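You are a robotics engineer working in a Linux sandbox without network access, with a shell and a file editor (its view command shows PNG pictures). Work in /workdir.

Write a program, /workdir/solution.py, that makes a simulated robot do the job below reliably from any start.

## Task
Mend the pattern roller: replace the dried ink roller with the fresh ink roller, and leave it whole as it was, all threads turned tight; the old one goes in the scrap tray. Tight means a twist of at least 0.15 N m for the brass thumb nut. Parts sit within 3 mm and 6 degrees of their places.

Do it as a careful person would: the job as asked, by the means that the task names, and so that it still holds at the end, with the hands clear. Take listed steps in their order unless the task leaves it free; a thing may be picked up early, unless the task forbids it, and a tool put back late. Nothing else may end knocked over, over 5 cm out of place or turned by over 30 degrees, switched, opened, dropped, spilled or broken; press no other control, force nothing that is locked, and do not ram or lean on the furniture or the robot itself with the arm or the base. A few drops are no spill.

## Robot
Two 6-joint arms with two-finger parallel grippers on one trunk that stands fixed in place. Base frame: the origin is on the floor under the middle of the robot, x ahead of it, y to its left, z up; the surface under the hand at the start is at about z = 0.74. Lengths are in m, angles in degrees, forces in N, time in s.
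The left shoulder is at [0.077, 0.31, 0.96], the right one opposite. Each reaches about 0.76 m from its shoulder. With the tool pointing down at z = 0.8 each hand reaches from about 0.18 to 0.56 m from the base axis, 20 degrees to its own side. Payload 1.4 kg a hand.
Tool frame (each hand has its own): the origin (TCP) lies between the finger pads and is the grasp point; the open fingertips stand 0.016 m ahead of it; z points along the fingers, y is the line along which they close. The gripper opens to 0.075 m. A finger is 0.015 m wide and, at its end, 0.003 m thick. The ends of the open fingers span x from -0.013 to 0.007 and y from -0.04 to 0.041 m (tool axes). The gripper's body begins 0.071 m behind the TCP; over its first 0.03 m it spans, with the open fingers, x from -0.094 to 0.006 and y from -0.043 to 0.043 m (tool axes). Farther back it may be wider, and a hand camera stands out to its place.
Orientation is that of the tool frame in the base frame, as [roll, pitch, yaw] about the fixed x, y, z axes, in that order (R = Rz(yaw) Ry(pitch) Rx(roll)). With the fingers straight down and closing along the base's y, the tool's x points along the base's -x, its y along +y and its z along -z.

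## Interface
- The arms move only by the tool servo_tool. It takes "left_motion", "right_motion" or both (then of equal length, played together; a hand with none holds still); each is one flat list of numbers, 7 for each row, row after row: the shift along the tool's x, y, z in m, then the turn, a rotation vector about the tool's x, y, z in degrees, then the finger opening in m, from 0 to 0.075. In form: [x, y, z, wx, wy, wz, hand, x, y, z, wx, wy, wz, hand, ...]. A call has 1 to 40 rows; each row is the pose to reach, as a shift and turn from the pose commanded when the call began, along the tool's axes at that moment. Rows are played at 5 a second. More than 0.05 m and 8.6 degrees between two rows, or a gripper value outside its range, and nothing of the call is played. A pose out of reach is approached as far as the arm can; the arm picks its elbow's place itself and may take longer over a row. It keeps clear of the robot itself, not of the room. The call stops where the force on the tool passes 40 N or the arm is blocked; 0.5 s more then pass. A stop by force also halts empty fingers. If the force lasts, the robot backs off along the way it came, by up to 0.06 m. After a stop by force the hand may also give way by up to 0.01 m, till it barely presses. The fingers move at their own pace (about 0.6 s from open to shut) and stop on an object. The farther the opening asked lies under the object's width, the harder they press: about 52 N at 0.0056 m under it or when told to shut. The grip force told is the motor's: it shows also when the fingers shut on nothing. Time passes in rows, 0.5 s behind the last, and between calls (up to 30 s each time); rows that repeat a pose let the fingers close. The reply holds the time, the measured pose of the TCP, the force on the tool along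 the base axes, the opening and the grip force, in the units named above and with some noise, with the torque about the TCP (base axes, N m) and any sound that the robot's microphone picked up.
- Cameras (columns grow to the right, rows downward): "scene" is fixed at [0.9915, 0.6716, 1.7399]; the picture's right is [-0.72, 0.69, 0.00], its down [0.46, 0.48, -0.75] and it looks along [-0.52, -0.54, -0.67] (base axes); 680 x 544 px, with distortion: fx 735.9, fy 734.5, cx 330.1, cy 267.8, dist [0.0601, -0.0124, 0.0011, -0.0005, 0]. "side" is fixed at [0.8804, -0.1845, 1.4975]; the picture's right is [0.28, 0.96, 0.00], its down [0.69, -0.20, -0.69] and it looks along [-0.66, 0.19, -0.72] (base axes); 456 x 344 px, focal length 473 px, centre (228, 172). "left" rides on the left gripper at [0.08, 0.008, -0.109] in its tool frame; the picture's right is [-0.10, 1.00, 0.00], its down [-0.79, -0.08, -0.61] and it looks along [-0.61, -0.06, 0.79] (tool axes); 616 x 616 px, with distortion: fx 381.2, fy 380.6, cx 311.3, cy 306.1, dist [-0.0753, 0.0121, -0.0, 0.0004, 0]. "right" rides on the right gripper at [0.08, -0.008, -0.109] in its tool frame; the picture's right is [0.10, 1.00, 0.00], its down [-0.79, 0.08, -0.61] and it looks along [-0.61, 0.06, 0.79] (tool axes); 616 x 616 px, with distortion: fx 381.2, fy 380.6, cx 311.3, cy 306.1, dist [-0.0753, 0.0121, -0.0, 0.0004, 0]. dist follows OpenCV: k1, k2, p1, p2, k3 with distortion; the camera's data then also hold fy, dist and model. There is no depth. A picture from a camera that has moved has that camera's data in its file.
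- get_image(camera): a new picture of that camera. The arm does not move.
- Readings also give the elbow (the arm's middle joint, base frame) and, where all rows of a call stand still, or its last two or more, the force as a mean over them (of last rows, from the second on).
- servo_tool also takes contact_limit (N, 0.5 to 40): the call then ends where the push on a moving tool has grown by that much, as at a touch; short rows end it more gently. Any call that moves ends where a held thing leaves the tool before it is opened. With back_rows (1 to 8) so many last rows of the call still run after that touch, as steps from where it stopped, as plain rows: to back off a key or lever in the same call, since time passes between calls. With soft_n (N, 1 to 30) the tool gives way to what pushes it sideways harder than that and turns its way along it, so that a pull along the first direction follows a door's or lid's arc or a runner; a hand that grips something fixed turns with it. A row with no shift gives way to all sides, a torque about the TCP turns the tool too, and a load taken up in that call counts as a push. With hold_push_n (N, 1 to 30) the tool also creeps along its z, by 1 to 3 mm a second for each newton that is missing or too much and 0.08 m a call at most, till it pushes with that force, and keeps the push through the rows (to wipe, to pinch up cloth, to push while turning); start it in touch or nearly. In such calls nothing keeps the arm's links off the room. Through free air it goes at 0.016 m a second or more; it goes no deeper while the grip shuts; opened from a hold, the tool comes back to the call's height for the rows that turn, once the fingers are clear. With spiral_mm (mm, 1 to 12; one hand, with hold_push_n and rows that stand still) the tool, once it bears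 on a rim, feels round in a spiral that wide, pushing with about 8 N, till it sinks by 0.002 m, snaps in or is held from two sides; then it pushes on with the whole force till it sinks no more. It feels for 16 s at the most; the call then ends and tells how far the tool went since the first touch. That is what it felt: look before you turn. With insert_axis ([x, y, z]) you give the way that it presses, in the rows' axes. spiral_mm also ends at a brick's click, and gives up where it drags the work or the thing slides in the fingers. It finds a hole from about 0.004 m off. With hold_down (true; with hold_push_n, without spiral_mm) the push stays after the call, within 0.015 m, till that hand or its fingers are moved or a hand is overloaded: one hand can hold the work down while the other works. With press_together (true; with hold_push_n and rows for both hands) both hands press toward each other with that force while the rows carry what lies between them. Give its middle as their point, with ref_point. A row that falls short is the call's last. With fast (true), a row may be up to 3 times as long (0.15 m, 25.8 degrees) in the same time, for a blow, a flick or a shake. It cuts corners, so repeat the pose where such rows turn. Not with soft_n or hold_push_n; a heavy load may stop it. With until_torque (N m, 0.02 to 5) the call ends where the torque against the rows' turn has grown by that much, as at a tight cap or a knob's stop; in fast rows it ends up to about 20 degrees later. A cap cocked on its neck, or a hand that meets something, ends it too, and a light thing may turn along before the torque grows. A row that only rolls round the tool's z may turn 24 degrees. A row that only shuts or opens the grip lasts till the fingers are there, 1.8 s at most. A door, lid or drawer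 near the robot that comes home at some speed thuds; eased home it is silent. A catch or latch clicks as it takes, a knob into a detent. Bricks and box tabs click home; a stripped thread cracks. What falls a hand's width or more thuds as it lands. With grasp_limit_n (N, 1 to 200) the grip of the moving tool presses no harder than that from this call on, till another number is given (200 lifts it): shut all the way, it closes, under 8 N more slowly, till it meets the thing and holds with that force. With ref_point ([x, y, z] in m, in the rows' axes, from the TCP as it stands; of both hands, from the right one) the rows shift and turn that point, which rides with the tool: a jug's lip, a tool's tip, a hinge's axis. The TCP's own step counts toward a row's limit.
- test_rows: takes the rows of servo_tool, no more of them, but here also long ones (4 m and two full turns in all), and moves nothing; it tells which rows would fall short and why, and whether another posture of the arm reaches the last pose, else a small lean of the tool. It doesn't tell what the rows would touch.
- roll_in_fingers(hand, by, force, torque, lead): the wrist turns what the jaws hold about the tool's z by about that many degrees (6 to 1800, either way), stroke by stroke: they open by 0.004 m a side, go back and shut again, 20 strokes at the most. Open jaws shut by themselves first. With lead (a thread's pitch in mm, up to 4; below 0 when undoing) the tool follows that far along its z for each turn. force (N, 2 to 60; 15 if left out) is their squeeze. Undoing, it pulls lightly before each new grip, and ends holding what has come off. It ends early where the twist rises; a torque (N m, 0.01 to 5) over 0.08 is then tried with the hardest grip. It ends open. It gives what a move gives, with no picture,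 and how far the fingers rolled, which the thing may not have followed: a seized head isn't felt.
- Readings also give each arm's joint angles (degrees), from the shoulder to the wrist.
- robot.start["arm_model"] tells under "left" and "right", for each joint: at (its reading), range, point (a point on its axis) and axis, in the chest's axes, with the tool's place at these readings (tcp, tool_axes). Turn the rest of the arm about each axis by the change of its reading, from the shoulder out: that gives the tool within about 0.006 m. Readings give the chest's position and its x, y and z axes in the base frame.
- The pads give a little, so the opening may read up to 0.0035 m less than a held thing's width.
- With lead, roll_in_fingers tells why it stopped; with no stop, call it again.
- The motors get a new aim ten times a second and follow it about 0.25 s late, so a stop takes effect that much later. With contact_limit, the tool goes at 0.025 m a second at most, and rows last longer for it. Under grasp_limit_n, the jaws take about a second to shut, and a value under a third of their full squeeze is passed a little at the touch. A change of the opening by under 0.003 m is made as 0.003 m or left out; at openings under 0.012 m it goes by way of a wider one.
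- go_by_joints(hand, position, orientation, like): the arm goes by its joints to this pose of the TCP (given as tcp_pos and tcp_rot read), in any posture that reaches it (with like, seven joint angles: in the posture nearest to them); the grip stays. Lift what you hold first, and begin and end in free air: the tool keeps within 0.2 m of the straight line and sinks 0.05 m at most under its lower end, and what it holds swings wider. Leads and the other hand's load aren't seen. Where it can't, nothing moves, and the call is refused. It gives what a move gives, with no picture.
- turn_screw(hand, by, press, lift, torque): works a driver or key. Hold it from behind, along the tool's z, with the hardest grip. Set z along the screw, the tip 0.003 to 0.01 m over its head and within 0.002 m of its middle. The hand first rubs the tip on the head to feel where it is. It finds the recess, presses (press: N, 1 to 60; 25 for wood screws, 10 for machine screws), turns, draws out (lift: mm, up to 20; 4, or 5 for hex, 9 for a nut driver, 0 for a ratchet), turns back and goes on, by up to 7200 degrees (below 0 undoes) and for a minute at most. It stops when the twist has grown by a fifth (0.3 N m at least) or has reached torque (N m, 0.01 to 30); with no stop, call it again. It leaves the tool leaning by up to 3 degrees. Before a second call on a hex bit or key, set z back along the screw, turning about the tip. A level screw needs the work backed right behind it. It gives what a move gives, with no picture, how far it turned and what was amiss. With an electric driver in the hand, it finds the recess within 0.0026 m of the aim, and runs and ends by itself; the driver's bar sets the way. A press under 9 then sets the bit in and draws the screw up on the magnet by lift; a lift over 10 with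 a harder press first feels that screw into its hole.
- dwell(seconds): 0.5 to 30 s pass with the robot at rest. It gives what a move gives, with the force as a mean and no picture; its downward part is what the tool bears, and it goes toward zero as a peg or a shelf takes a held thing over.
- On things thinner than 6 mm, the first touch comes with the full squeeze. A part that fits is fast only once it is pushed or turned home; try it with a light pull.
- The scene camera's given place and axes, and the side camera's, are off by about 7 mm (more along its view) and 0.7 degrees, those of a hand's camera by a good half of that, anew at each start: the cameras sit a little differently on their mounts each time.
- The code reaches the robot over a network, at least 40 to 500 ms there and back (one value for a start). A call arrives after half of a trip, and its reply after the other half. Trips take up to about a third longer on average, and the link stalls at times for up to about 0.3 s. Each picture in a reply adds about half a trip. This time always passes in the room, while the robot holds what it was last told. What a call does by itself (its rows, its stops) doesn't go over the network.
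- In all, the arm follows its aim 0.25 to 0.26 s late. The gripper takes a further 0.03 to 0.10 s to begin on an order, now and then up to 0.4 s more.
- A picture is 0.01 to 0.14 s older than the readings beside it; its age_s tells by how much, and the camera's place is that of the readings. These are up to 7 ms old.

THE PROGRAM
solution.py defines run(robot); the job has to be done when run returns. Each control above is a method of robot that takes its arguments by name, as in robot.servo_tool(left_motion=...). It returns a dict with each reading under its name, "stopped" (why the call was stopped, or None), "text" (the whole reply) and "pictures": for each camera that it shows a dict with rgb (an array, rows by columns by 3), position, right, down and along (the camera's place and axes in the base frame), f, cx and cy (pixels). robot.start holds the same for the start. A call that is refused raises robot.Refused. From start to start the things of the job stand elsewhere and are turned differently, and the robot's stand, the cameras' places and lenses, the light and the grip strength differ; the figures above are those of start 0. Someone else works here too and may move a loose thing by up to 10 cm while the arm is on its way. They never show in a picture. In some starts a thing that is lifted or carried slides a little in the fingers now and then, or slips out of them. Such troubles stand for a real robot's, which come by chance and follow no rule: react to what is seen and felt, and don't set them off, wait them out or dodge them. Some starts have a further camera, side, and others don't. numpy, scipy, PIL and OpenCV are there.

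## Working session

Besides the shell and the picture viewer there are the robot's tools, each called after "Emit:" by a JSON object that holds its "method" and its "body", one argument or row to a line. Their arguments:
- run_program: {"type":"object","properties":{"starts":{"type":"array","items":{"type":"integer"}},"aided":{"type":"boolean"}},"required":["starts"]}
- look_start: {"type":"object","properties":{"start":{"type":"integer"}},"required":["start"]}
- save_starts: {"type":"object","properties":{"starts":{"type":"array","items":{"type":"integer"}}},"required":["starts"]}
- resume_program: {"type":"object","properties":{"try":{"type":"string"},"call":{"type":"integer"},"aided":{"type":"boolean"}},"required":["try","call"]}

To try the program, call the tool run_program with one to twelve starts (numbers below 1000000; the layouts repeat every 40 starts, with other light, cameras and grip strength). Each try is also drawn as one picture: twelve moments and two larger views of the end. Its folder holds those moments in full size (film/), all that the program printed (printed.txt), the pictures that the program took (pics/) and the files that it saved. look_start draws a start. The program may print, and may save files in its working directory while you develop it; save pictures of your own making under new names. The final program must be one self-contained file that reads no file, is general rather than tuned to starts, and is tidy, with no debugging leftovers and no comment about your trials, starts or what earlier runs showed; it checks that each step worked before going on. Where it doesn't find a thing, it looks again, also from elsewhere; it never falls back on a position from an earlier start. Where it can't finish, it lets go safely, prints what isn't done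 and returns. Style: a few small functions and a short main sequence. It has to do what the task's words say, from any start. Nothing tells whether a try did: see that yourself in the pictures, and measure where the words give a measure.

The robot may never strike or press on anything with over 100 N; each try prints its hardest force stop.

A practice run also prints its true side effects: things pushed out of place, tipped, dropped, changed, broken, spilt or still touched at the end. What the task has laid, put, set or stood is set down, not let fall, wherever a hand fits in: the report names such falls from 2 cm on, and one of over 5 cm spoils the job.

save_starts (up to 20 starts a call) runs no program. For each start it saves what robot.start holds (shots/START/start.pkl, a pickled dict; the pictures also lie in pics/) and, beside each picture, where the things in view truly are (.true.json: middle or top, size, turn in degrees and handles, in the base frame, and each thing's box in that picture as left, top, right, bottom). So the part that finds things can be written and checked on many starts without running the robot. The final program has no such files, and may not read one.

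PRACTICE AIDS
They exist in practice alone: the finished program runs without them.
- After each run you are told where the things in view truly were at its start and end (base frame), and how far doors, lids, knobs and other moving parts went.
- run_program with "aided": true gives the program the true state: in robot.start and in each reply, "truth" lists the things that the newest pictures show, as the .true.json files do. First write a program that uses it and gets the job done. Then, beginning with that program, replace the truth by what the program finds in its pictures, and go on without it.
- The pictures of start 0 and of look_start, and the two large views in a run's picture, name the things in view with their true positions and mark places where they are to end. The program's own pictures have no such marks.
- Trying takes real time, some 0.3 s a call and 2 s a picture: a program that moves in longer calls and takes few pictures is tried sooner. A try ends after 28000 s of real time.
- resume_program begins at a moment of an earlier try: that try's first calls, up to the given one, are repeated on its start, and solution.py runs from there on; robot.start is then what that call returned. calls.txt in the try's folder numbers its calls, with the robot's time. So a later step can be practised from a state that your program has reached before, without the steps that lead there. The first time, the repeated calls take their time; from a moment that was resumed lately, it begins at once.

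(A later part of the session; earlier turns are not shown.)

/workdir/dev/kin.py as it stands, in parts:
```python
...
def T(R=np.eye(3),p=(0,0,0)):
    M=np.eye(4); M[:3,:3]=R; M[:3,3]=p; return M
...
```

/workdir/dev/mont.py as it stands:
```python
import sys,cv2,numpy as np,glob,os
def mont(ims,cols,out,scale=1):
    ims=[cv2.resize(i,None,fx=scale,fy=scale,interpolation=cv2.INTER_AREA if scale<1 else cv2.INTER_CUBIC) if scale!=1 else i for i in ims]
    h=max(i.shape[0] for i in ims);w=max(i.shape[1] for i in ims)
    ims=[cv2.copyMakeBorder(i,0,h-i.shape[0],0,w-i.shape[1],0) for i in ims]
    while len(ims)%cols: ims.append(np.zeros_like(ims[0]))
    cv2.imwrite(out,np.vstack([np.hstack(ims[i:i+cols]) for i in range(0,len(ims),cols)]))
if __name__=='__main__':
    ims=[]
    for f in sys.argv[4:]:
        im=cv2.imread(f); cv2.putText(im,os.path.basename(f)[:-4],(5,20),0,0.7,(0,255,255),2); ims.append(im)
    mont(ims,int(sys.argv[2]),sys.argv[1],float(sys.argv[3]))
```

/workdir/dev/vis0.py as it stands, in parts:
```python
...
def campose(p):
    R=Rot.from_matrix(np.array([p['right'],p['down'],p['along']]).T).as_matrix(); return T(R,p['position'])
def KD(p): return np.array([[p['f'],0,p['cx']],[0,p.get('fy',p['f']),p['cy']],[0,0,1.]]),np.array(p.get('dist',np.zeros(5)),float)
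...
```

View /workdir/v/m.png

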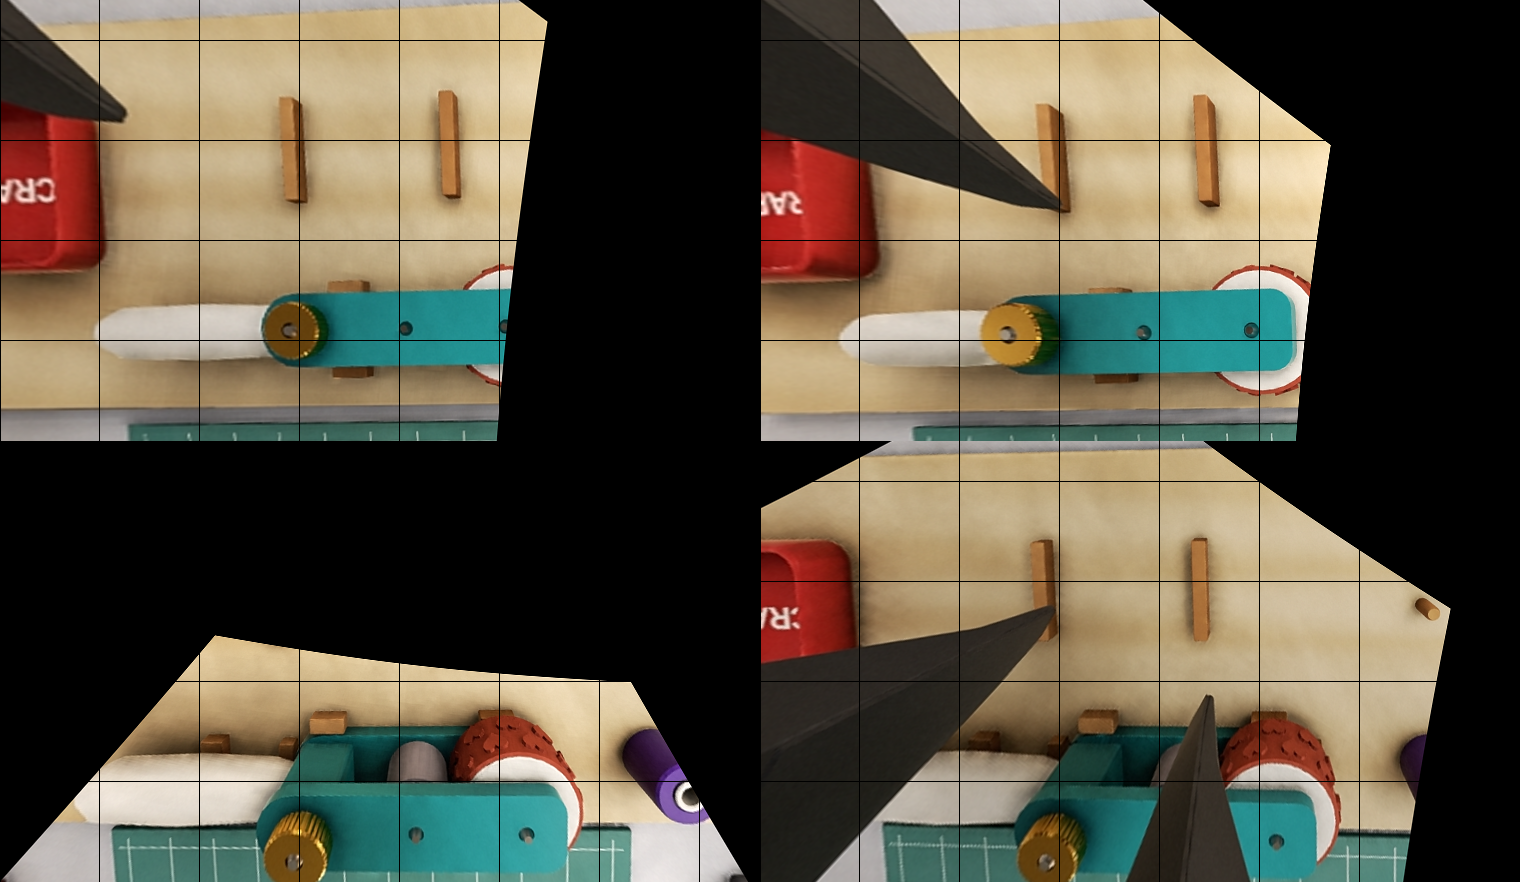

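```bash
cd /workdir; python3 -c "
import sys; sys.path.insert(0,'dev')
from mont import *
ims=[]
for s in range(40):
    im=cv2.imread(f'shots/{s}/pics/000_right.png')[100:420].copy(); cv2.putText(im,str(s),(5,40),0,1.3,(0,255,255),3); ims.append(im)
mont(ims,5,'v/m.png',0.5)
"
```

```text
(no output)
```

View /workdir/v/m.png

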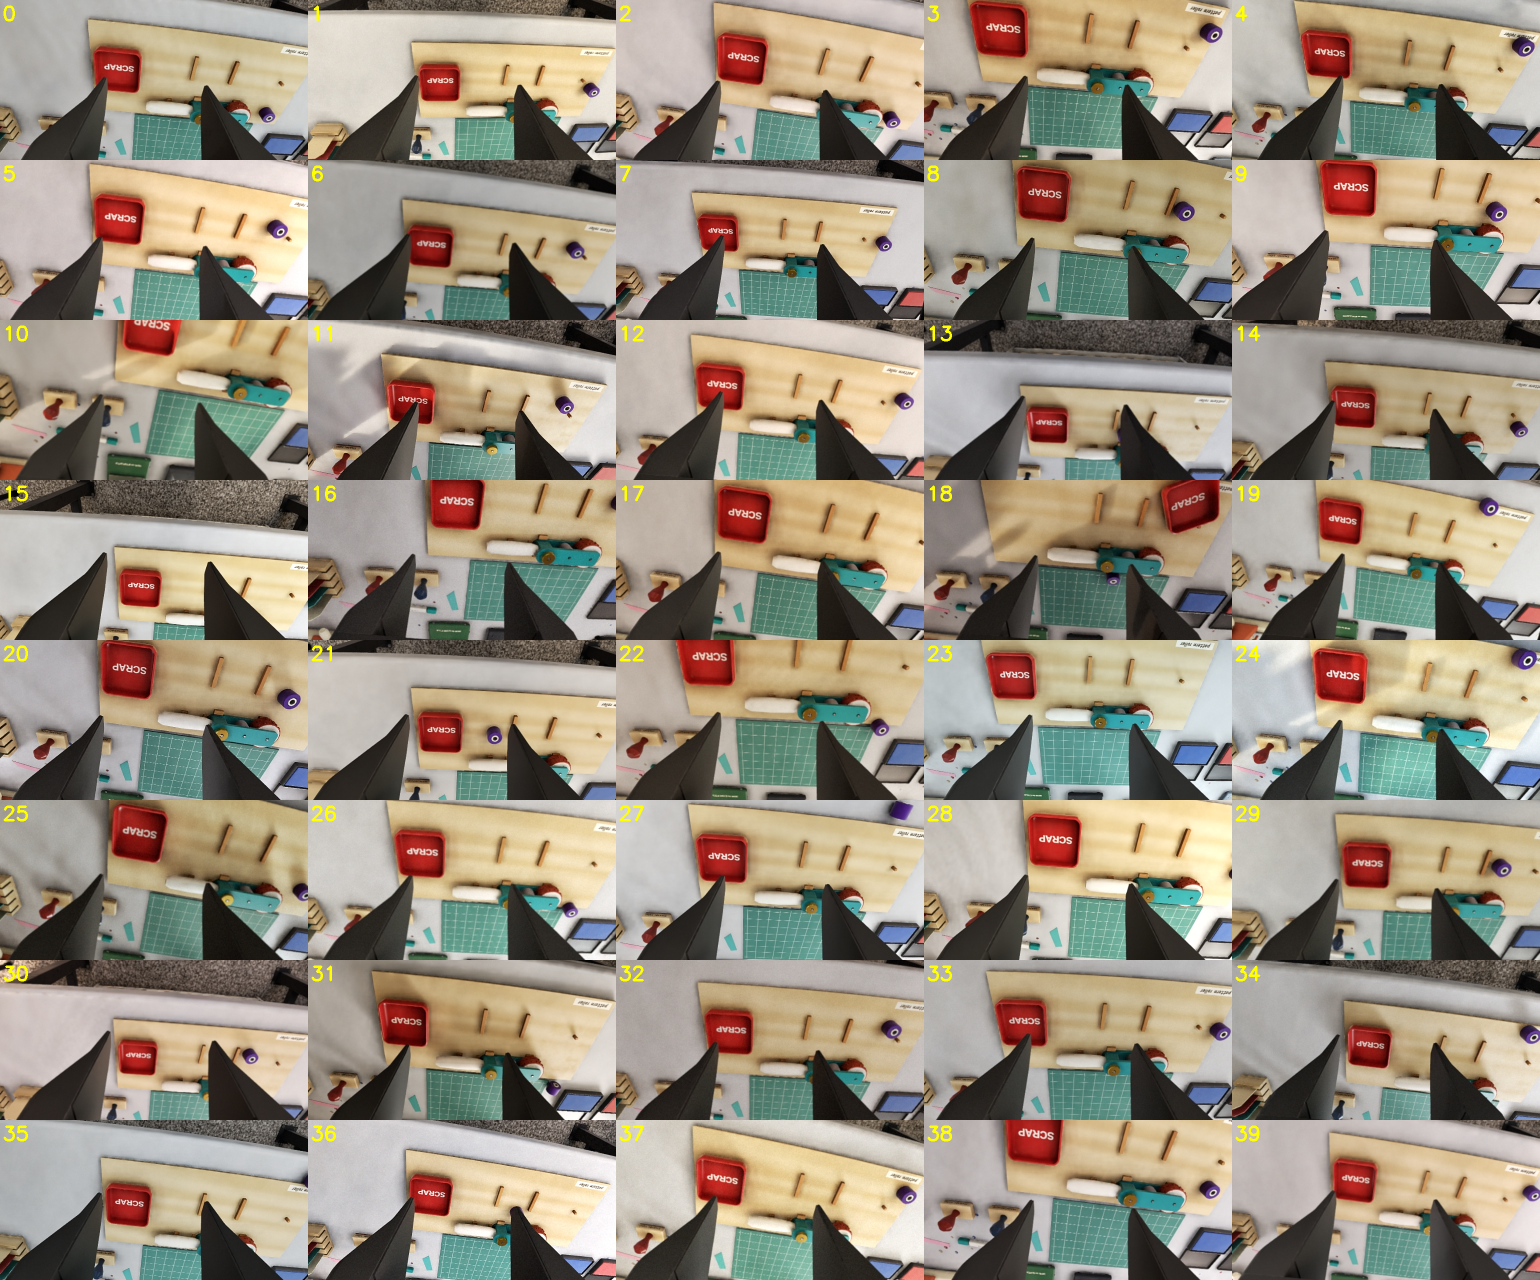

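```bash
cd /workdir; python3 -c "
import sys; sys.path.insert(0,'dev')
from mont import *
p='runs/004_start0/pics/%s_left.png'
g=lambda n:(255*(cv2.imread(p%n)/255.)**0.55).astype(np.uint8)
mont([g(n)[220:480,20:600] for n in('031','064','068')],1,'v/m.png',2.0)
"
```

```text
(no output)
```

View /workdir/v/m.png

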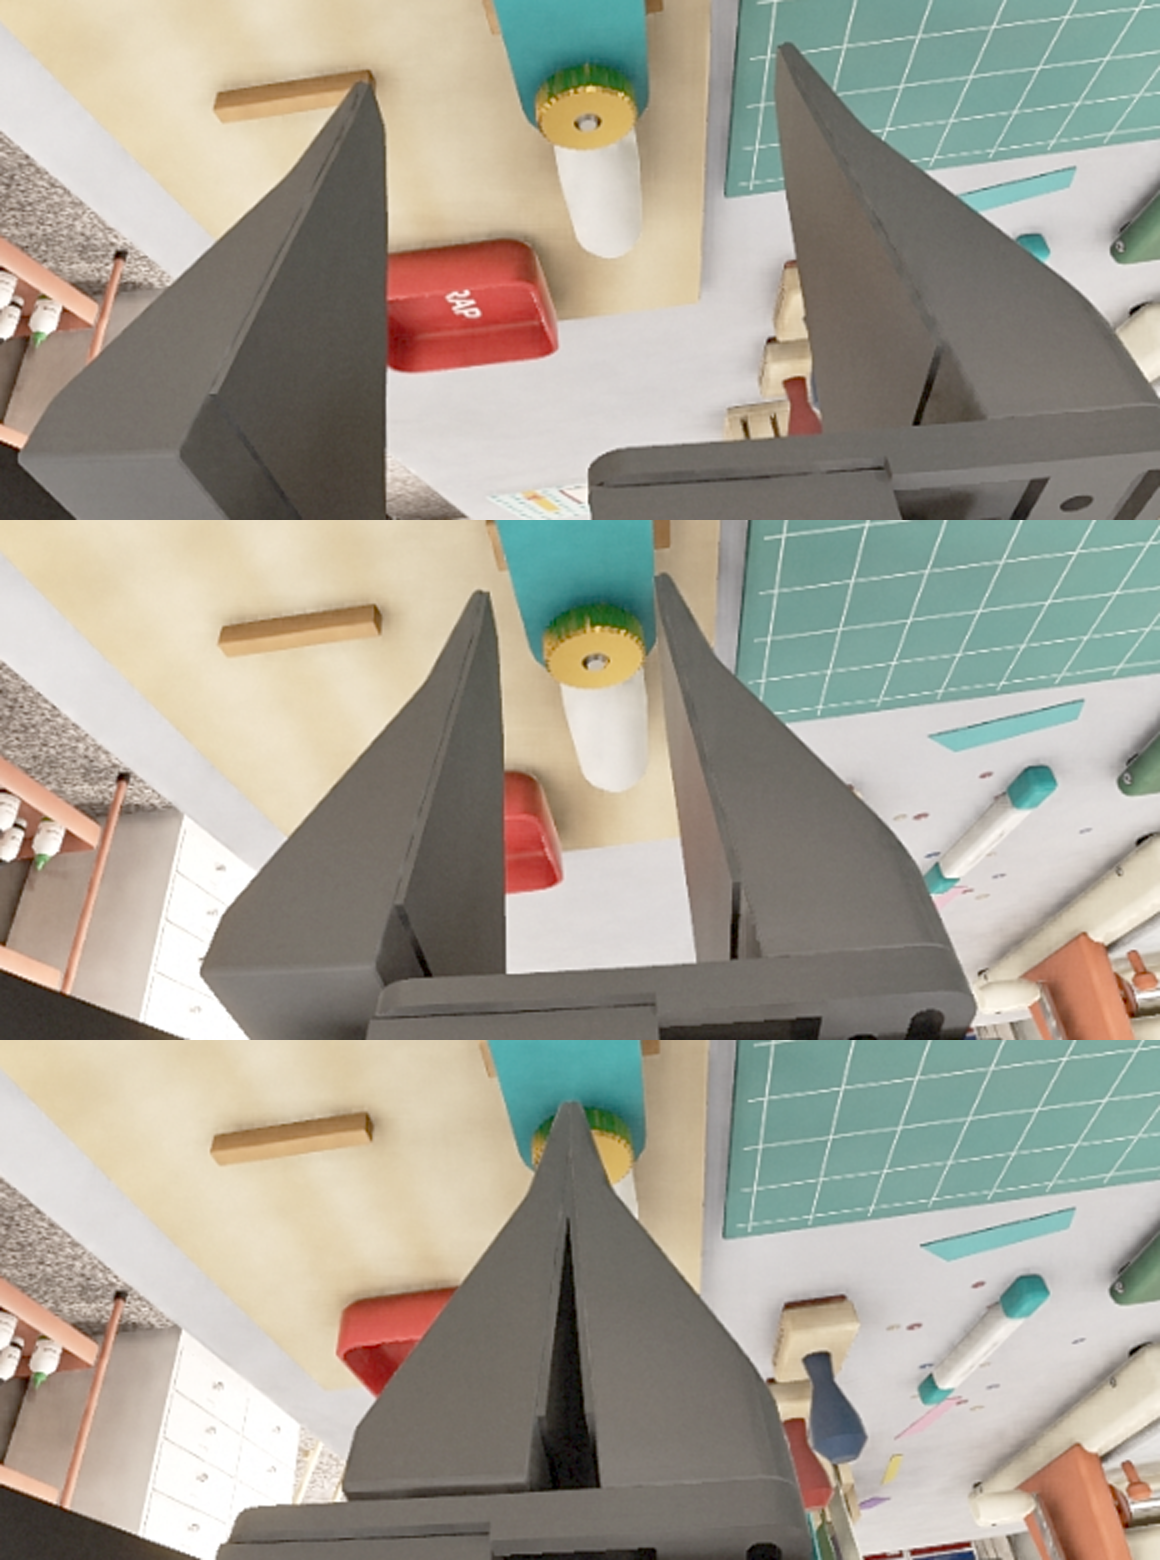

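```bash
cd /workdir; cat > dev/p_geom.py <<'E'
import cv2
import numpy as np
from scipy.ndimage import gaussian_filter1d, map_coordinates
from scipy.spatial import ConvexHull
from scipy.spatial.transform import Rotation

MM = 0.001
DEG = np.pi / 180
UP = np.array([0.0, 0.0, 1.0])
inv = np.linalg.inv
norm = np.linalg.norm


# ---------------------------------------------------------------- poses

def turn(vector):
    return cv2.Rodrigues(np.asarray(vector, float))[0]


def turn_of(matrix):
    return Rotation.from_matrix(matrix[:3, :3]).as_rotvec()


def pose(place=(0, 0, 0), axes=np.eye(3)):
    matrix = np.eye(4)
    matrix[:3, :3], matrix[:3, 3] = axes, place
    return matrix


def apply(matrix, points):
    return np.asarray(points) @ matrix[:3, :3].T + matrix[:3, 3]


def twist(step, pivot):
    """The motion that turns about the pivot by step[3:] and shifts it by step[:3]."""
    axes = turn(step[3:])
    return pose(pivot + step[:3] - axes @ pivot, axes)


def gap(goal, now):
    """The step that takes one pose to another, about the pose's own origin."""
    return np.r_[goal[:3, 3] - now[:3, 3], turn_of(goal[:3, :3] @ now[:3, :3].T)]


def raised(matrix, height):
    return pose(UP * height) @ matrix


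E
cat > dev/p_track.py <<'E'
# ---------------------------------------------------------------- fitting shapes to pictures

class Solid:
    """A convex shape. `paint` weighs log(r, g, b) so that the shape stands out by about 1."""

    def __init__(self, points, paint=None, weight=1.0):
        self.points, self.paint, self.weight = np.array(points, float), paint, weight
        self.faces = np.unique(ConvexHull(self.points).equations.round(7), axis=0)

    def rim(self, place, eye):
        """Pairs of corner numbers round the outline, as seen from above."""
        rays = apply(place, self.points) - eye
        flat = rays[:, :2] / np.maximum(-rays[:, 2:], MM)
        ring = ConvexHull(flat).vertices
        return np.c_[ring, np.roll(ring, -1)]

    def hides(self, place, eye, points):
        eye, points = apply(inv(place), eye), apply(inv(place), points)
        depth = points @ self.faces[:, :3].T + self.faces[:, 3] + 0.3 * MM
        rate = (eye - points) @ self.faces[:, :3].T + 1e-12
        cross = -depth / rate
        enter = np.where(rate < 0, cross, 0).max(1)
        return np.maximum(enter, 0) < np.where(rate > 0, cross, 1).min(1)


class Picture:
    """One picture with its lens; `place` is the camera's pose in the frame one works in."""

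    def __init__(self, data):
        self.rgb = data["rgb"].astype(np.float32)
        self.log = np.log(cv2.GaussianBlur(self.rgb, (0, 0), 0.8) + 12)
        self.focus = np.array([data["f"], data.get("fy", data["f"])])
        self.centre = np.array([data["cx"], data["cy"]])
        self.dist = np.array(data.get("dist", np.zeros(5)), float)
        axes = np.array([data["right"], data["down"], data["along"]]).T
        self.place = pose(data["position"], Rotation.from_matrix(axes).as_matrix())
        self.free = np.ones(self.rgb.shape[:2], np.uint8)

    def pixels(self, points):
        local = apply(inv(self.place), points)
        x, y = np.moveaxis(local[..., :2] / np.maximum(local[..., 2:], MM), -1, 0).clip(-1.5, 1.5)
        k1, k2, p1, p2, k3 = self.dist
        r = x * x + y * y
        gain = 1 + r * (k1 + r * (k2 + r * k3))
        bent = [x * gain + 2 * p1 * x * y + p2 * (r + 2 * x * x),
                y * gain + p1 * (r + 2 * y * y) + 2 * p2 * x * y]
        return np.stack(bent, -1) * self.focus + self.centre

    def on_level(self, pixels, height):
        """Where the rays through these pixels meet a level plane."""
        flat = (np.reshape(pixels, (-1, 1, 2)) - self.centre) / self.focus
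        flat = cv2.undistortPoints(flat, np.eye(3), self.dist).reshape(-1, 2)
        rays = np.c_[flat, np.ones(len(flat))] @ self.place[:3, :3].T
        eye = self.place[:3, 3]
        return eye + rays * ((height - eye[2]) / np.minimum(rays[:, 2], -0.02))[:, None]

    def shows(self, pixels, margin=4):
        size = np.array(self.free.shape[::-1])
        u, v = np.clip(pixels, 0, size - 1).astype(int).T
        return ((pixels > margin) & (pixels < size - 1 - margin)).all(1) & (self.free[v, u] > 0)

    @staticmethod
    def read(image, pixels):
        u, v = np.moveaxis(pixels.astype(np.float32), -1, 0)
        return cv2.remap(image, u, v, cv2.INTER_LINEAR, borderMode=cv2.BORDER_REPLICATE)


class Outline:
    """Points along the visible outline of placed solids, with their outward normals in a picture."""

    def __init__(self, picture, solids, others=(), spacing=3.0):
        eye, rows = picture.place[:3, 3], []
        for number, (solid, place) in enumerate(solids):
            if solid.paint is None:
                continue
            pairs = solid.rim(place, eye)
            a, b = apply(place, solid.points[pairs.T])
            length = norm(b - a, axis=1) / norm((a + b) / 2 - eye, axis=1) * picture.focus[0]
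            ends = np.r_[0, np.cumsum(length)]
            at = np.arange(spacing / 2, ends[-1], spacing)
            side = np.searchsorted(ends, at) - 1
            share = (at - ends[side]) / length[side]
            along = (b - a)[side]
            rows.append(np.c_[a[side] + along * share[:, None], along / norm(along, axis=1)[:, None],
                              np.tile([*solid.paint, solid.weight, number], (len(at), 1)),
                              pairs[side], share])
        rows = np.vstack(rows)
        rows = rows[picture.shows(picture.pixels(rows[:, :3]))]
        self.count = np.bincount(rows[:, 10].astype(int), minlength=len(solids))
        for solid, place in [*solids, *others]:
            if len(rows):
                rows = rows[~solid.hides(place, eye, rows[:, :3])]
        self.points, self.paint, self.weight = rows[:, :3], rows[:, 6:9], rows[:, 9]
        self.number, self.source = rows[:, 10].astype(int), rows[:, 11:]
        self.pixels = picture.pixels(self.points)
        along = picture.pixels(self.points + rows[:, 3:6] * 1e-5) - self.pixels
        self.normal = np.c_[-along[:, 1], along[:, 0]] / (norm(along, axis=1)[:, None] + 1e-12)
        self.picture = picture

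    def slopes(self, pivot):
        """How far each point moves outward, in pixels, for each part of a twist about the pivot."""
        moved = [self.picture.pixels(apply(twist(step, pivot), self.points)) for step in np.eye(6) * 1e-5]
        return np.einsum("knc,nc->nk", moved - self.pixels, self.normal) / 1e-5

    def across(self, image, offsets):
        pixels = self.pixels[:, None] + self.normal[:, None] * offsets[..., None]
        return self.picture.read(image, pixels)

    def contrast(self, reach):
        """How much each place across the outline looks like the solid's edge, from 0 to 1."""
        offsets = np.arange(-reach - 2.0, reach + 3)
        level = np.einsum("ntc,nc->nt", self.across(self.picture.log, offsets), self.paint)
        free = self.across(self.picture.free, offsets)
        return ((level[:, :-4] - level[:, 4:]) * free[:, :-4] * free[:, 4:] * 1.5 - 0.2).clip(0, 1)

    def edges(self):
        """The edge's offset at each point to a fraction of a pixel, and how clear that edge is."""
        offsets = np.arange(-5, 5.1, 0.5)
        strip = gaussian_filter1d(self.across(self.picture.rgb, offsets), 1.2, axis=1)
        level = np.einsum("ntc,nc->nt", np.log(strip + 12), self.paint)
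        change = strip[:, 2:] - strip[:, :-2]
        strength = norm(change, axis=2) * ((level[:, :-4] - level[:, 4:]) * 3).clip(0, 1)[
            :, np.r_[0, :len(offsets) - 4, -1]]
        rows = np.arange(len(strip))
        best = 3 + (strength * np.exp(-(offsets[1:-1] / 4) ** 2))[:, 3:-3].argmax(1)
        a, b, c = (norm(change[rows, best + k], axis=1) for k in (-1, 0, 1))
        shift = ((a - c) / np.minimum(2 * (a - 2 * b + c), -1e-6)).clip(-1, 1)
        drop = level[rows, best - 3] - level[rows, best + 5]
        return offsets[best + 1] + shift * 0.5, (drop * 3 - 0.5).clip(0, 1)


def search(outline, slopes, spread, reach):
    """The twist that lays the outline best on edges up to `reach` pixels away."""
    score = outline.contrast(reach) * outline.weight[:, None]
    rows, random = np.arange(len(score)), np.random.default_rng(0)
    best, width = np.zeros((1, 6)), reach / 4
    bend = slopes.T @ (slopes * outline.weight[:, None]) / outline.weight.sum()
    while width > 0.8:
        smooth = np.pad(gaussian_filter1d(score, width, axis=1), ((0, 0), (1, 1)))
        root = np.linalg.cholesky(inv(bend / (1.3 * width) ** 2 + np.diag(spread ** -2.0)))
        for _ in range(3):
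            tries = best[random.integers(len(best), size=300)] + random.normal(size=(300, 6)) @ root.T
            tries = np.vstack([best, tries])
            where = (tries @ slopes.T + reach + 1.5).clip(0, 2 * reach + 2).astype(int)
            value = smooth[rows, where].sum(1) * np.exp(-0.01 * ((tries / spread) ** 2).sum(1))
            best = tries[np.argsort(-value)[:12]]
        width /= 1.7
    return best[0]


class Fit:
    """Moves placed solids as one body till their outline lies on the picture's edges.

    `spread` is the expected error of the first guess, as a twist about `pivot`. `motion` is the
    result, `match` the share of the outline that found its edge, `doubt` the error left.
    """

    def __init__(self, picture, solids, pivot, spread, reach=0, others=()):
        spread, self.motion, self.match = np.array(spread, float), np.eye(4), 0.0
        self.doubt, self.seen = spread, 0
        for span, cut in [(reach, 0), (reach // 3, 0), (0, 3.0), (0, 1.8), (0, 1.2)]:
            if not cut and span < 4:
                continue
            moved = [(solid, self.motion @ place) for solid, place in solids]
            self.outline = outline = Outline(picture, moved, others, 5.0 if span else 2.5)
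            if len(outline.points) < 8:
                self.match = 0.0
                return
            centre = apply(self.motion, pivot)
            slopes = outline.slopes(centre)
            if span:
                step = search(outline, slopes, spread, span)
            else:
                step = self.refine(outline, slopes, spread, np.r_[centre - pivot, turn_of(self.motion)], cut)
            self.motion = twist(step, centre) @ self.motion

    def refine(self, outline, slopes, spread, so_far, cut):
        offset, clear = outline.edges()
        step = np.zeros(6)
        for _ in range(6):
            self.miss = offset - slopes @ step
            weight = outline.weight * clear * (1 - (self.miss / cut).clip(-1, 1) ** 2) ** 2
            bend = slopes.T @ (slopes * weight[:, None]) + np.diag(spread ** -2.0)
            step = np.linalg.solve(bend, slopes.T @ (weight * offset) - so_far / spread ** 2)
        self.found = (abs(self.miss) < 1.2) & (clear > 0.3)
        self.match, self.seen = self.found.mean(), self.found.sum()
        self.doubt = np.sqrt(np.diag(inv(bend)))
        return step


E
cat > dev/geo.py <<'E'
import sys,pickle,json
sys.path.insert(0,'/workdir/dev')
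exec(open('/workdir/dev/p_geom.py').read()); exec(open('/workdir/dev/p_track.py').read())
from mont import mont
np.set_printoptions(precision=2,suppress=True,linewidth=170)
def prism(poly,z0,z1): 
    poly=np.array(poly,float); return np.vstack([np.c_[poly,np.full(len(poly),z)] for z in (z0,z1)])*MM
def box(x0,x1,y0,y1,z0,z1): return prism([(x0,y0),(x1,y0),(x1,y1),(x0,y1)],z0,z1)
def arc(x,y,r,a0=0,a1=360,n=48):
    a=np.radians(np.linspace(a0,a1,n,endpoint=(a1-a0)<360)); return np.c_[x+r*np.cos(a),y+r*np.sin(a)]
TEAL=np.array([-1,.5,.5])/1.0; WOOD=np.array([.5,.5,-1])/.3; BAR=np.array([.6,-.1,-1])/.5; WHITE=np.array([-.6,1,0])/1.0; BRASS=np.array([0,1,-1])/.8; DARK=-np.ones(3)/3/.8; PURPLE=np.array([0,-1,1])/.8
def draw(pic,fit=None,outline=None,s=2,crop=None):
    im=cv2.resize(pic.rgb[...,::-1].astype(np.uint8),None,fx=s,fy=s,interpolation=cv2.INTER_CUBIC)
    for f in (fit if isinstance(fit,list) else [fit] if fit else []):
        o=f.outline
        if not hasattr(f,'found') or len(f.found)!=len(o.pixels): continue
        for p,ok in zip(o.pixels,f.found): cv2.circle(im,tuple(((p+.5)*s-.5).round().astype(int).tolist()),1,(0,255,0) if ok else (255,0,255),-1)
    if outline is not None:
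        for p in outline.pixels: cv2.circle(im,tuple(((p+.5)*s-.5).round().astype(int).tolist()),1,(255,0,0),-1)
    return im
def pose_of(r,side): return pose(r[side+'_tcp_pos'],Rotation.from_euler('xyz',r[side+'_tcp_rot'],degrees=True).as_matrix())
def mmdeg(g): return np.r_[g[:3]*1000,g[3:]/DEG]
E
cat > dev/model0.py <<'E'
P0=dict(bx0=-160,bx1=40,by0=-271,by1=169,bz=0.,barx0=-115,barx1=-65,bar1=-58,bar2=22,barw=3.5,barz=8,pw=16,py0=-64,py1=60,pr0=15,pr1=8,pz0=36,pz1=42,wr=26,wz=34,wy=44,nr=12,ny=-44,nz=52,pegx=-85,pegy=135,pegr=3.5,pegz=12,hr=3.4,h1=0.,h2=44.)
def model(P):
    g=type('g',(),P)
    plate=np.vstack([arc(g.pw-g.pr1,g.py1-g.pr1,g.pr1,0,90,8),arc(-g.pw+g.pr1,g.py1-g.pr1,g.pr1,90,180,8),arc(-g.pw+g.pr0,g.py0+g.pr0,g.pr0,180,270,10),arc(g.pw-g.pr0,g.py0+g.pr0,g.pr0,270,360,10)])
    return dict(board=(box(g.bx0,g.bx1,g.by0,g.by1,-9,g.bz),WOOD,.5),
      bar1=(box(g.barx0,g.barx1,g.bar1-g.barw,g.bar1+g.barw,0,g.barz),BAR,1),
      bar2=(box(g.barx0,g.barx1,g.bar2-g.barw,g.bar2+g.barw,0,g.barz),BAR,1),
      peg=(prism(arc(g.pegx,g.pegy,g.pegr,n=16),0,g.pegz),BAR,1),
      plate=(prism(plate,g.pz0,g.pz1),TEAL,1),
      hole1=(prism(arc(0,g.h1,g.hr,n=24),g.pz1-.01,g.pz1),-np.array([0,.5,.5])/.5,1),
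      hole2=(prism(arc(0,g.h2,g.hr,n=24),g.pz1-.01,g.pz1),-np.array([0,.5,.5])/.5,1),
      disc=(prism(arc(0,g.wy,g.wr),g.wz-.01,g.wz),WHITE,1),
      wheel=(prism(arc(0,44,28),8,33.5),None,1),
      lower=(prism(plate,0,6),None,1),
      handle=(box(-12,12,-156,-60,8,32),None,1),
      nut=(prism(arc(0,g.ny,g.nr),42,g.nz),BRASS,.5))
def solids(P): return [(Solid(*v),np.eye(4)) for v in model(P).values()]
E
cat > dev/t1.py <<'E'
from geo import *
import time
exec(open('dev/model0.py').read())
L=pickle.load(open('runs/004_start0/log.pkl','rb'))
W=pose([0.47,0.001,0.749]); out=[]
S=solids(P0)
for i,e in enumerate(L):
    if e['r']['pictures']:
        t=time.time()
        pic=Picture(e['r']['pictures']['left']); pic.place=inv(W)@pic.place
        pic.free=1-cv2.dilate((cv2.GaussianBlur(pic.rgb,(0,0),1.5).max(2)<75).astype(np.uint8)*(np.arange(616)>235)[:,None].astype(np.uint8),np.ones((9,9),np.uint8)); pic.free[450:]=0
        tcp=inv(W)@pose_of(L[i-1]['r'],'left')
        f=Fit(pic,S,tcp[:3,3],[.008]*3+[3*DEG]*3,36)
        print(e['tag'],mmdeg(gap(inv(f.motion)@tcp,tcp)),f.match,f.seen,mmdeg(f.doubt),time.time()-t)
        if e['tag'] not in('g30','g0','mid','nut'): out.append(draw(pic,f,s=2)[:800])
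mont(out,2,'v/m.png',0.65)
E
python3 dev/t1.py
```

```text
high [-3.63  3.79  1.01 -2.46 -3.39 -0.89] 0.683288409703504 507 [0.23 0.38 0.31 0.13 0.09 0.05] 0.14556241035461426
mid [-1.65  1.93  2.77 -2.62 -3.49 -1.06] 0.6421514818880352 585 [0.1  0.18 0.19 0.11 0.07 0.04] 0.14587926864624023
low [-1.53  1.85  2.56 -2.65 -3.45 -1.1 ] 0.6189967982924226 580 [0.07 0.12 0.15 0.1  0.06 0.04] 0.10290312767028809
g30 [-1.23  2.43  1.94 -2.56 -3.39 -1.05] 0.5997782705099778 541 [0.06 0.14 0.14 0.08 0.05 0.05] 0.14796900749206543
g0 [-0.98  2.78  2.44 -2.68 -3.47 -1.  ] 0.7001114827201784 628 [0.06 0.12 0.14 0.07 0.05 0.04] 0.157151460647583
nut [-3.11  2.95  1.53 -3.04 -3.41 -1.17] 0.6927570093457944 593 [0.08 0.11 0.12 0.1  0.07 0.04] 0.15920495986938477
nut40 [-6.34 -7.07  2.94  1.43 -7.93  0.6 ] 0.45104895104895104 258 [0.15 0.17 0.22 0.09 0.21 0.08] 0.12908697128295898
front [ 0.14 -7.08  5.04  0.07 -2.31  0.29] 0.645224171539961 331 [0.16 0.26 0.13 0.2  0.15 0.2 ] 0.1305983066558838
rests [ 2.2   5.17 -2.72 -2.28 -3.22 -1.12] 0.6071428571428571 340 [0.27 0.17 0.13 0.13 0.2  0.05] 0.13141846656799316
fresh [ 4.51 -7.42 -1.69  1.37 -4.56 -1.18] 0.5423728813559322 192 [0.32 0.27 0.31 0.26 0.24 0.1 ] 0.11255502700805664
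```

View /workdir/v/m.png

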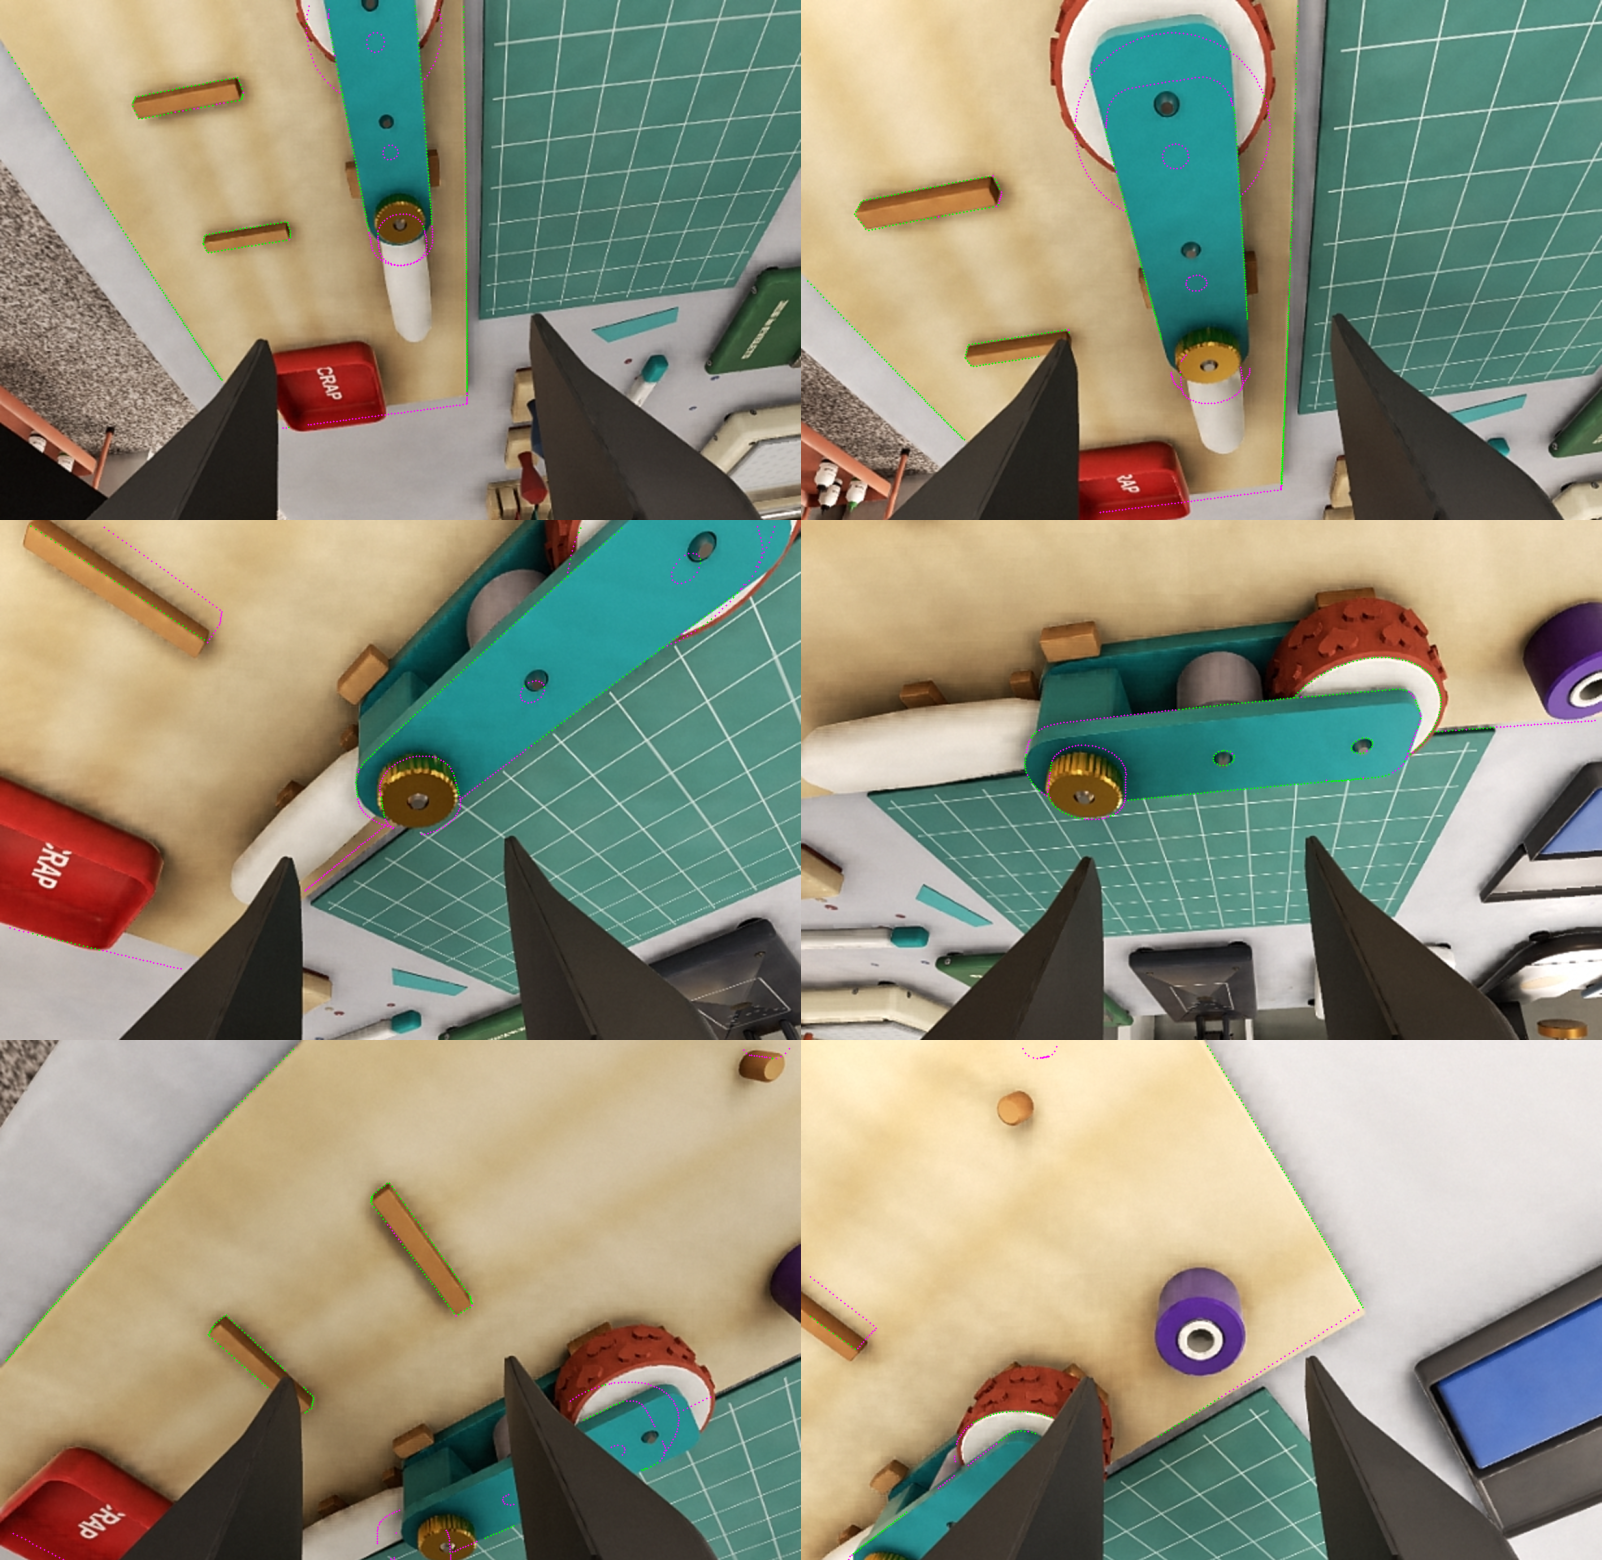

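```bash
cd /workdir; cat > dev/ba.py <<'E'
from geo import *
def bundle(views,P,model,free,rounds=4,reach=0,verbose=True):
    """views: list of dict(pic, names(optional)); pic.place is updated."""
    P=dict(P)
    for it in range(rounds):
        M=model(P); dM={}
        for k in free:
            Q=dict(P);Q[k]+=0.01; m=model(Q); dM[k]={n:(m[n][0]-M[n][0])/0.01 for n in M}
        H=np.eye(len(free))*1/9.;g=np.zeros(len(free)); st=[]
        for v in views:
            names=[n for n in M if n not in v.get('skip',())]
            S=[(Solid(*M[n]),np.eye(4)) for n in names]; pic=v['pic']
            f=Fit(pic,S,v['pivot'],[.008]*3+[3*DEG]*3,reach if it==0 else 0)
            pic.place=inv(f.motion)@pic.place; v['fit']=f
            o=Outline(pic,S,(),2.5); off,clear=o.edges(); Jp=o.slopes(v['pivot'])
            cut=4 if it<rounds-3 else 2 if it<rounds-1 else 1.2
            w=o.weight*clear*(1-(off/cut).clip(-1,1)**2)**2
            Jm=np.zeros((len(off),len(free)))
            a,b,sh=o.source[:,0].astype(int),o.source[:,1].astype(int),o.source[:,2:]
            for j,k in enumerate(free):
                d=np.zeros((len(off),3))
                for i,n in enumerate(names):
                    s=o.number==i
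                    if s.any(): d[s]=dM[k][n][a[s]]*(1-sh[s])+dM[k][n][b[s]]*sh[s]
                Jm[:,j]=((pic.pixels(o.points+d*.01)-o.pixels)*o.normal).sum(1)/.01
            A=Jp.T@(Jp*w[:,None])+np.diag(np.array([.008]*3+[3*DEG]*3)**-2.);B=Jp.T@(Jm*w[:,None])
            H+=Jm.T@(Jm*w[:,None])-B.T@np.linalg.solve(A,B); g+=Jm.T@(w*off)-B.T@np.linalg.solve(A,Jp.T@(w*off))
            st.append((f.match,np.sqrt((w*off**2).sum()/w.sum())))
        d=np.linalg.solve(H,g)
        for k,x in zip(free,d): P[k]+=x
        if verbose: print(it,np.mean(st,0),np.abs(d).max())
    sd=np.sqrt(np.diag(inv(H)))
    print({k:(round(float(P[k]),2),round(float(s),2)) for k,s in zip(free,sd)})
    return P
def darkfree(pic):
    pic.free=1-cv2.dilate((cv2.GaussianBlur(pic.rgb,(0,0),1.5).max(2)<75).astype(np.uint8)*(np.arange(616)>235)[:,None].astype(np.uint8),np.ones((9,9),np.uint8)); pic.free[450:]=0
E
cat > dev/t2.py <<'E'
from ba import *
exec(open('dev/model0.py').read())
P0.update(bar1=-69,bar2=11,pegx=-77,pegy=120,py0=-64,py1=60)
L=pickle.load(open('runs/004_start0/log.pkl','rb'))
W=pose([0.47,0.001,0.749]); views=[]
for i,e in enumerate(L):
    if e['r']['pictures']:
        pic=Picture(e['r']['pictures']['left']); c0=pic.place=inv(W)@pic.place; darkfree(pic)
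        tcp=inv(W)@pose_of(L[i-1]['r'],'left')
        views.append(dict(pic=pic,pivot=tcp[:3,3],tcp=tcp,c0=c0,tag=e['tag']))
P=bundle(views,P0,model,[k for k in P0 if k not in('bz','h1','h2','pz1')],8,36)
out=[]
for v in views:
    print(v['tag'],mmdeg(gap(v['pic'].place@inv(v['c0'])@v['tcp'],v['tcp'])),v['fit'].match)
    if v['tag'] not in('g30','g0','mid','nut'): out.append(draw(v['pic'],v['fit'],s=2)[:800])
mont(out,2,'v/m.png',0.65)
E
python3 dev/t2.py
```

```text
0 [0.72 0.71] 1.7603950629561185
1 [0.78 0.61] 1.153519575839459
2 [0.83 0.55] 0.632522314613943
3 [0.86 0.47] 0.974686807030246
4 [0.87 0.45] 0.8146749436756736
5 [0.87 0.29] 0.4739449288605084
6 [0.87 0.28] 0.12134856997849267
7 [0.88 0.22] 0.1646481121630008
{'bx0': (-160.71, 0.31), 'bx1': (39.87, 0.08), 'by0': (-272.18, 0.61), 'by1': (169.91, 0.32), 'barx0': (-115.71, 0.21), 'barx1': (-65.8, 0.13), 'bar1': (-72.0, 0.17), 'bar2': (8.67, 0.08), 'barw': (3.37, 0.03), 'barz': (7.87, 0.1), 'pw': (16.15, 0.03), 'py0': (-66.14, 0.39), 'py1': (58.31, 0.08), 'pr0': (17.46, 0.55), 'pr1': (6.16, 0.14), 'pz0': (36.11, 0.11), 'wr': (25.29, 0.05), 'wz': (33.47, 0.09), 'wy': (43.98, 0.07), 'nr': (11.77, 0.08), 'ny': (-45.97, 0.17), 'nz': (50.82, 0.19), 'pegx': (-80.53, 0.2), 'pegy': (119.46, 0.22), 'pegr': (3.61, 0.05), 'pegz': (10.35, 0.37), 'hr': (3.12, 0.03)}
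high [-3.6  -9.42  2.06 -2.48 -3.37 -0.97] 0.9377713458755427
mid [ -1.56 -11.3    3.51  -2.57  -3.42  -1.1 ] 0.944640753828033
low [ -1.48 -11.37   3.13  -2.59  -3.39  -1.16] 0.9559322033898305
g30 [ -1.17 -10.6    2.4   -2.56  -3.31  -1.05] 0.9545454545454546
g0 [ -0.94 -10.44   2.94  -2.62  -3.41  -1.05] 0.9827981651376146
nut [ -2.86 -10.69   2.12  -2.68  -3.15  -1.14] 0.9194711538461539
nut40 [-7.71 -5.51 10.34 -0.72 -4.64 -0.37] 0.6061705989110708
front [-1.22 -5.34  5.64 -1.68 -2.96 -1.85] 0.6841046277665996
rests [ 1.46 -7.89 -1.91 -2.43 -3.25 -1.05] 0.8775510204081632
fresh [ 3.15 -2.95 -0.66 -1.87 -4.06 -1.02] 0.8920308483290489
```

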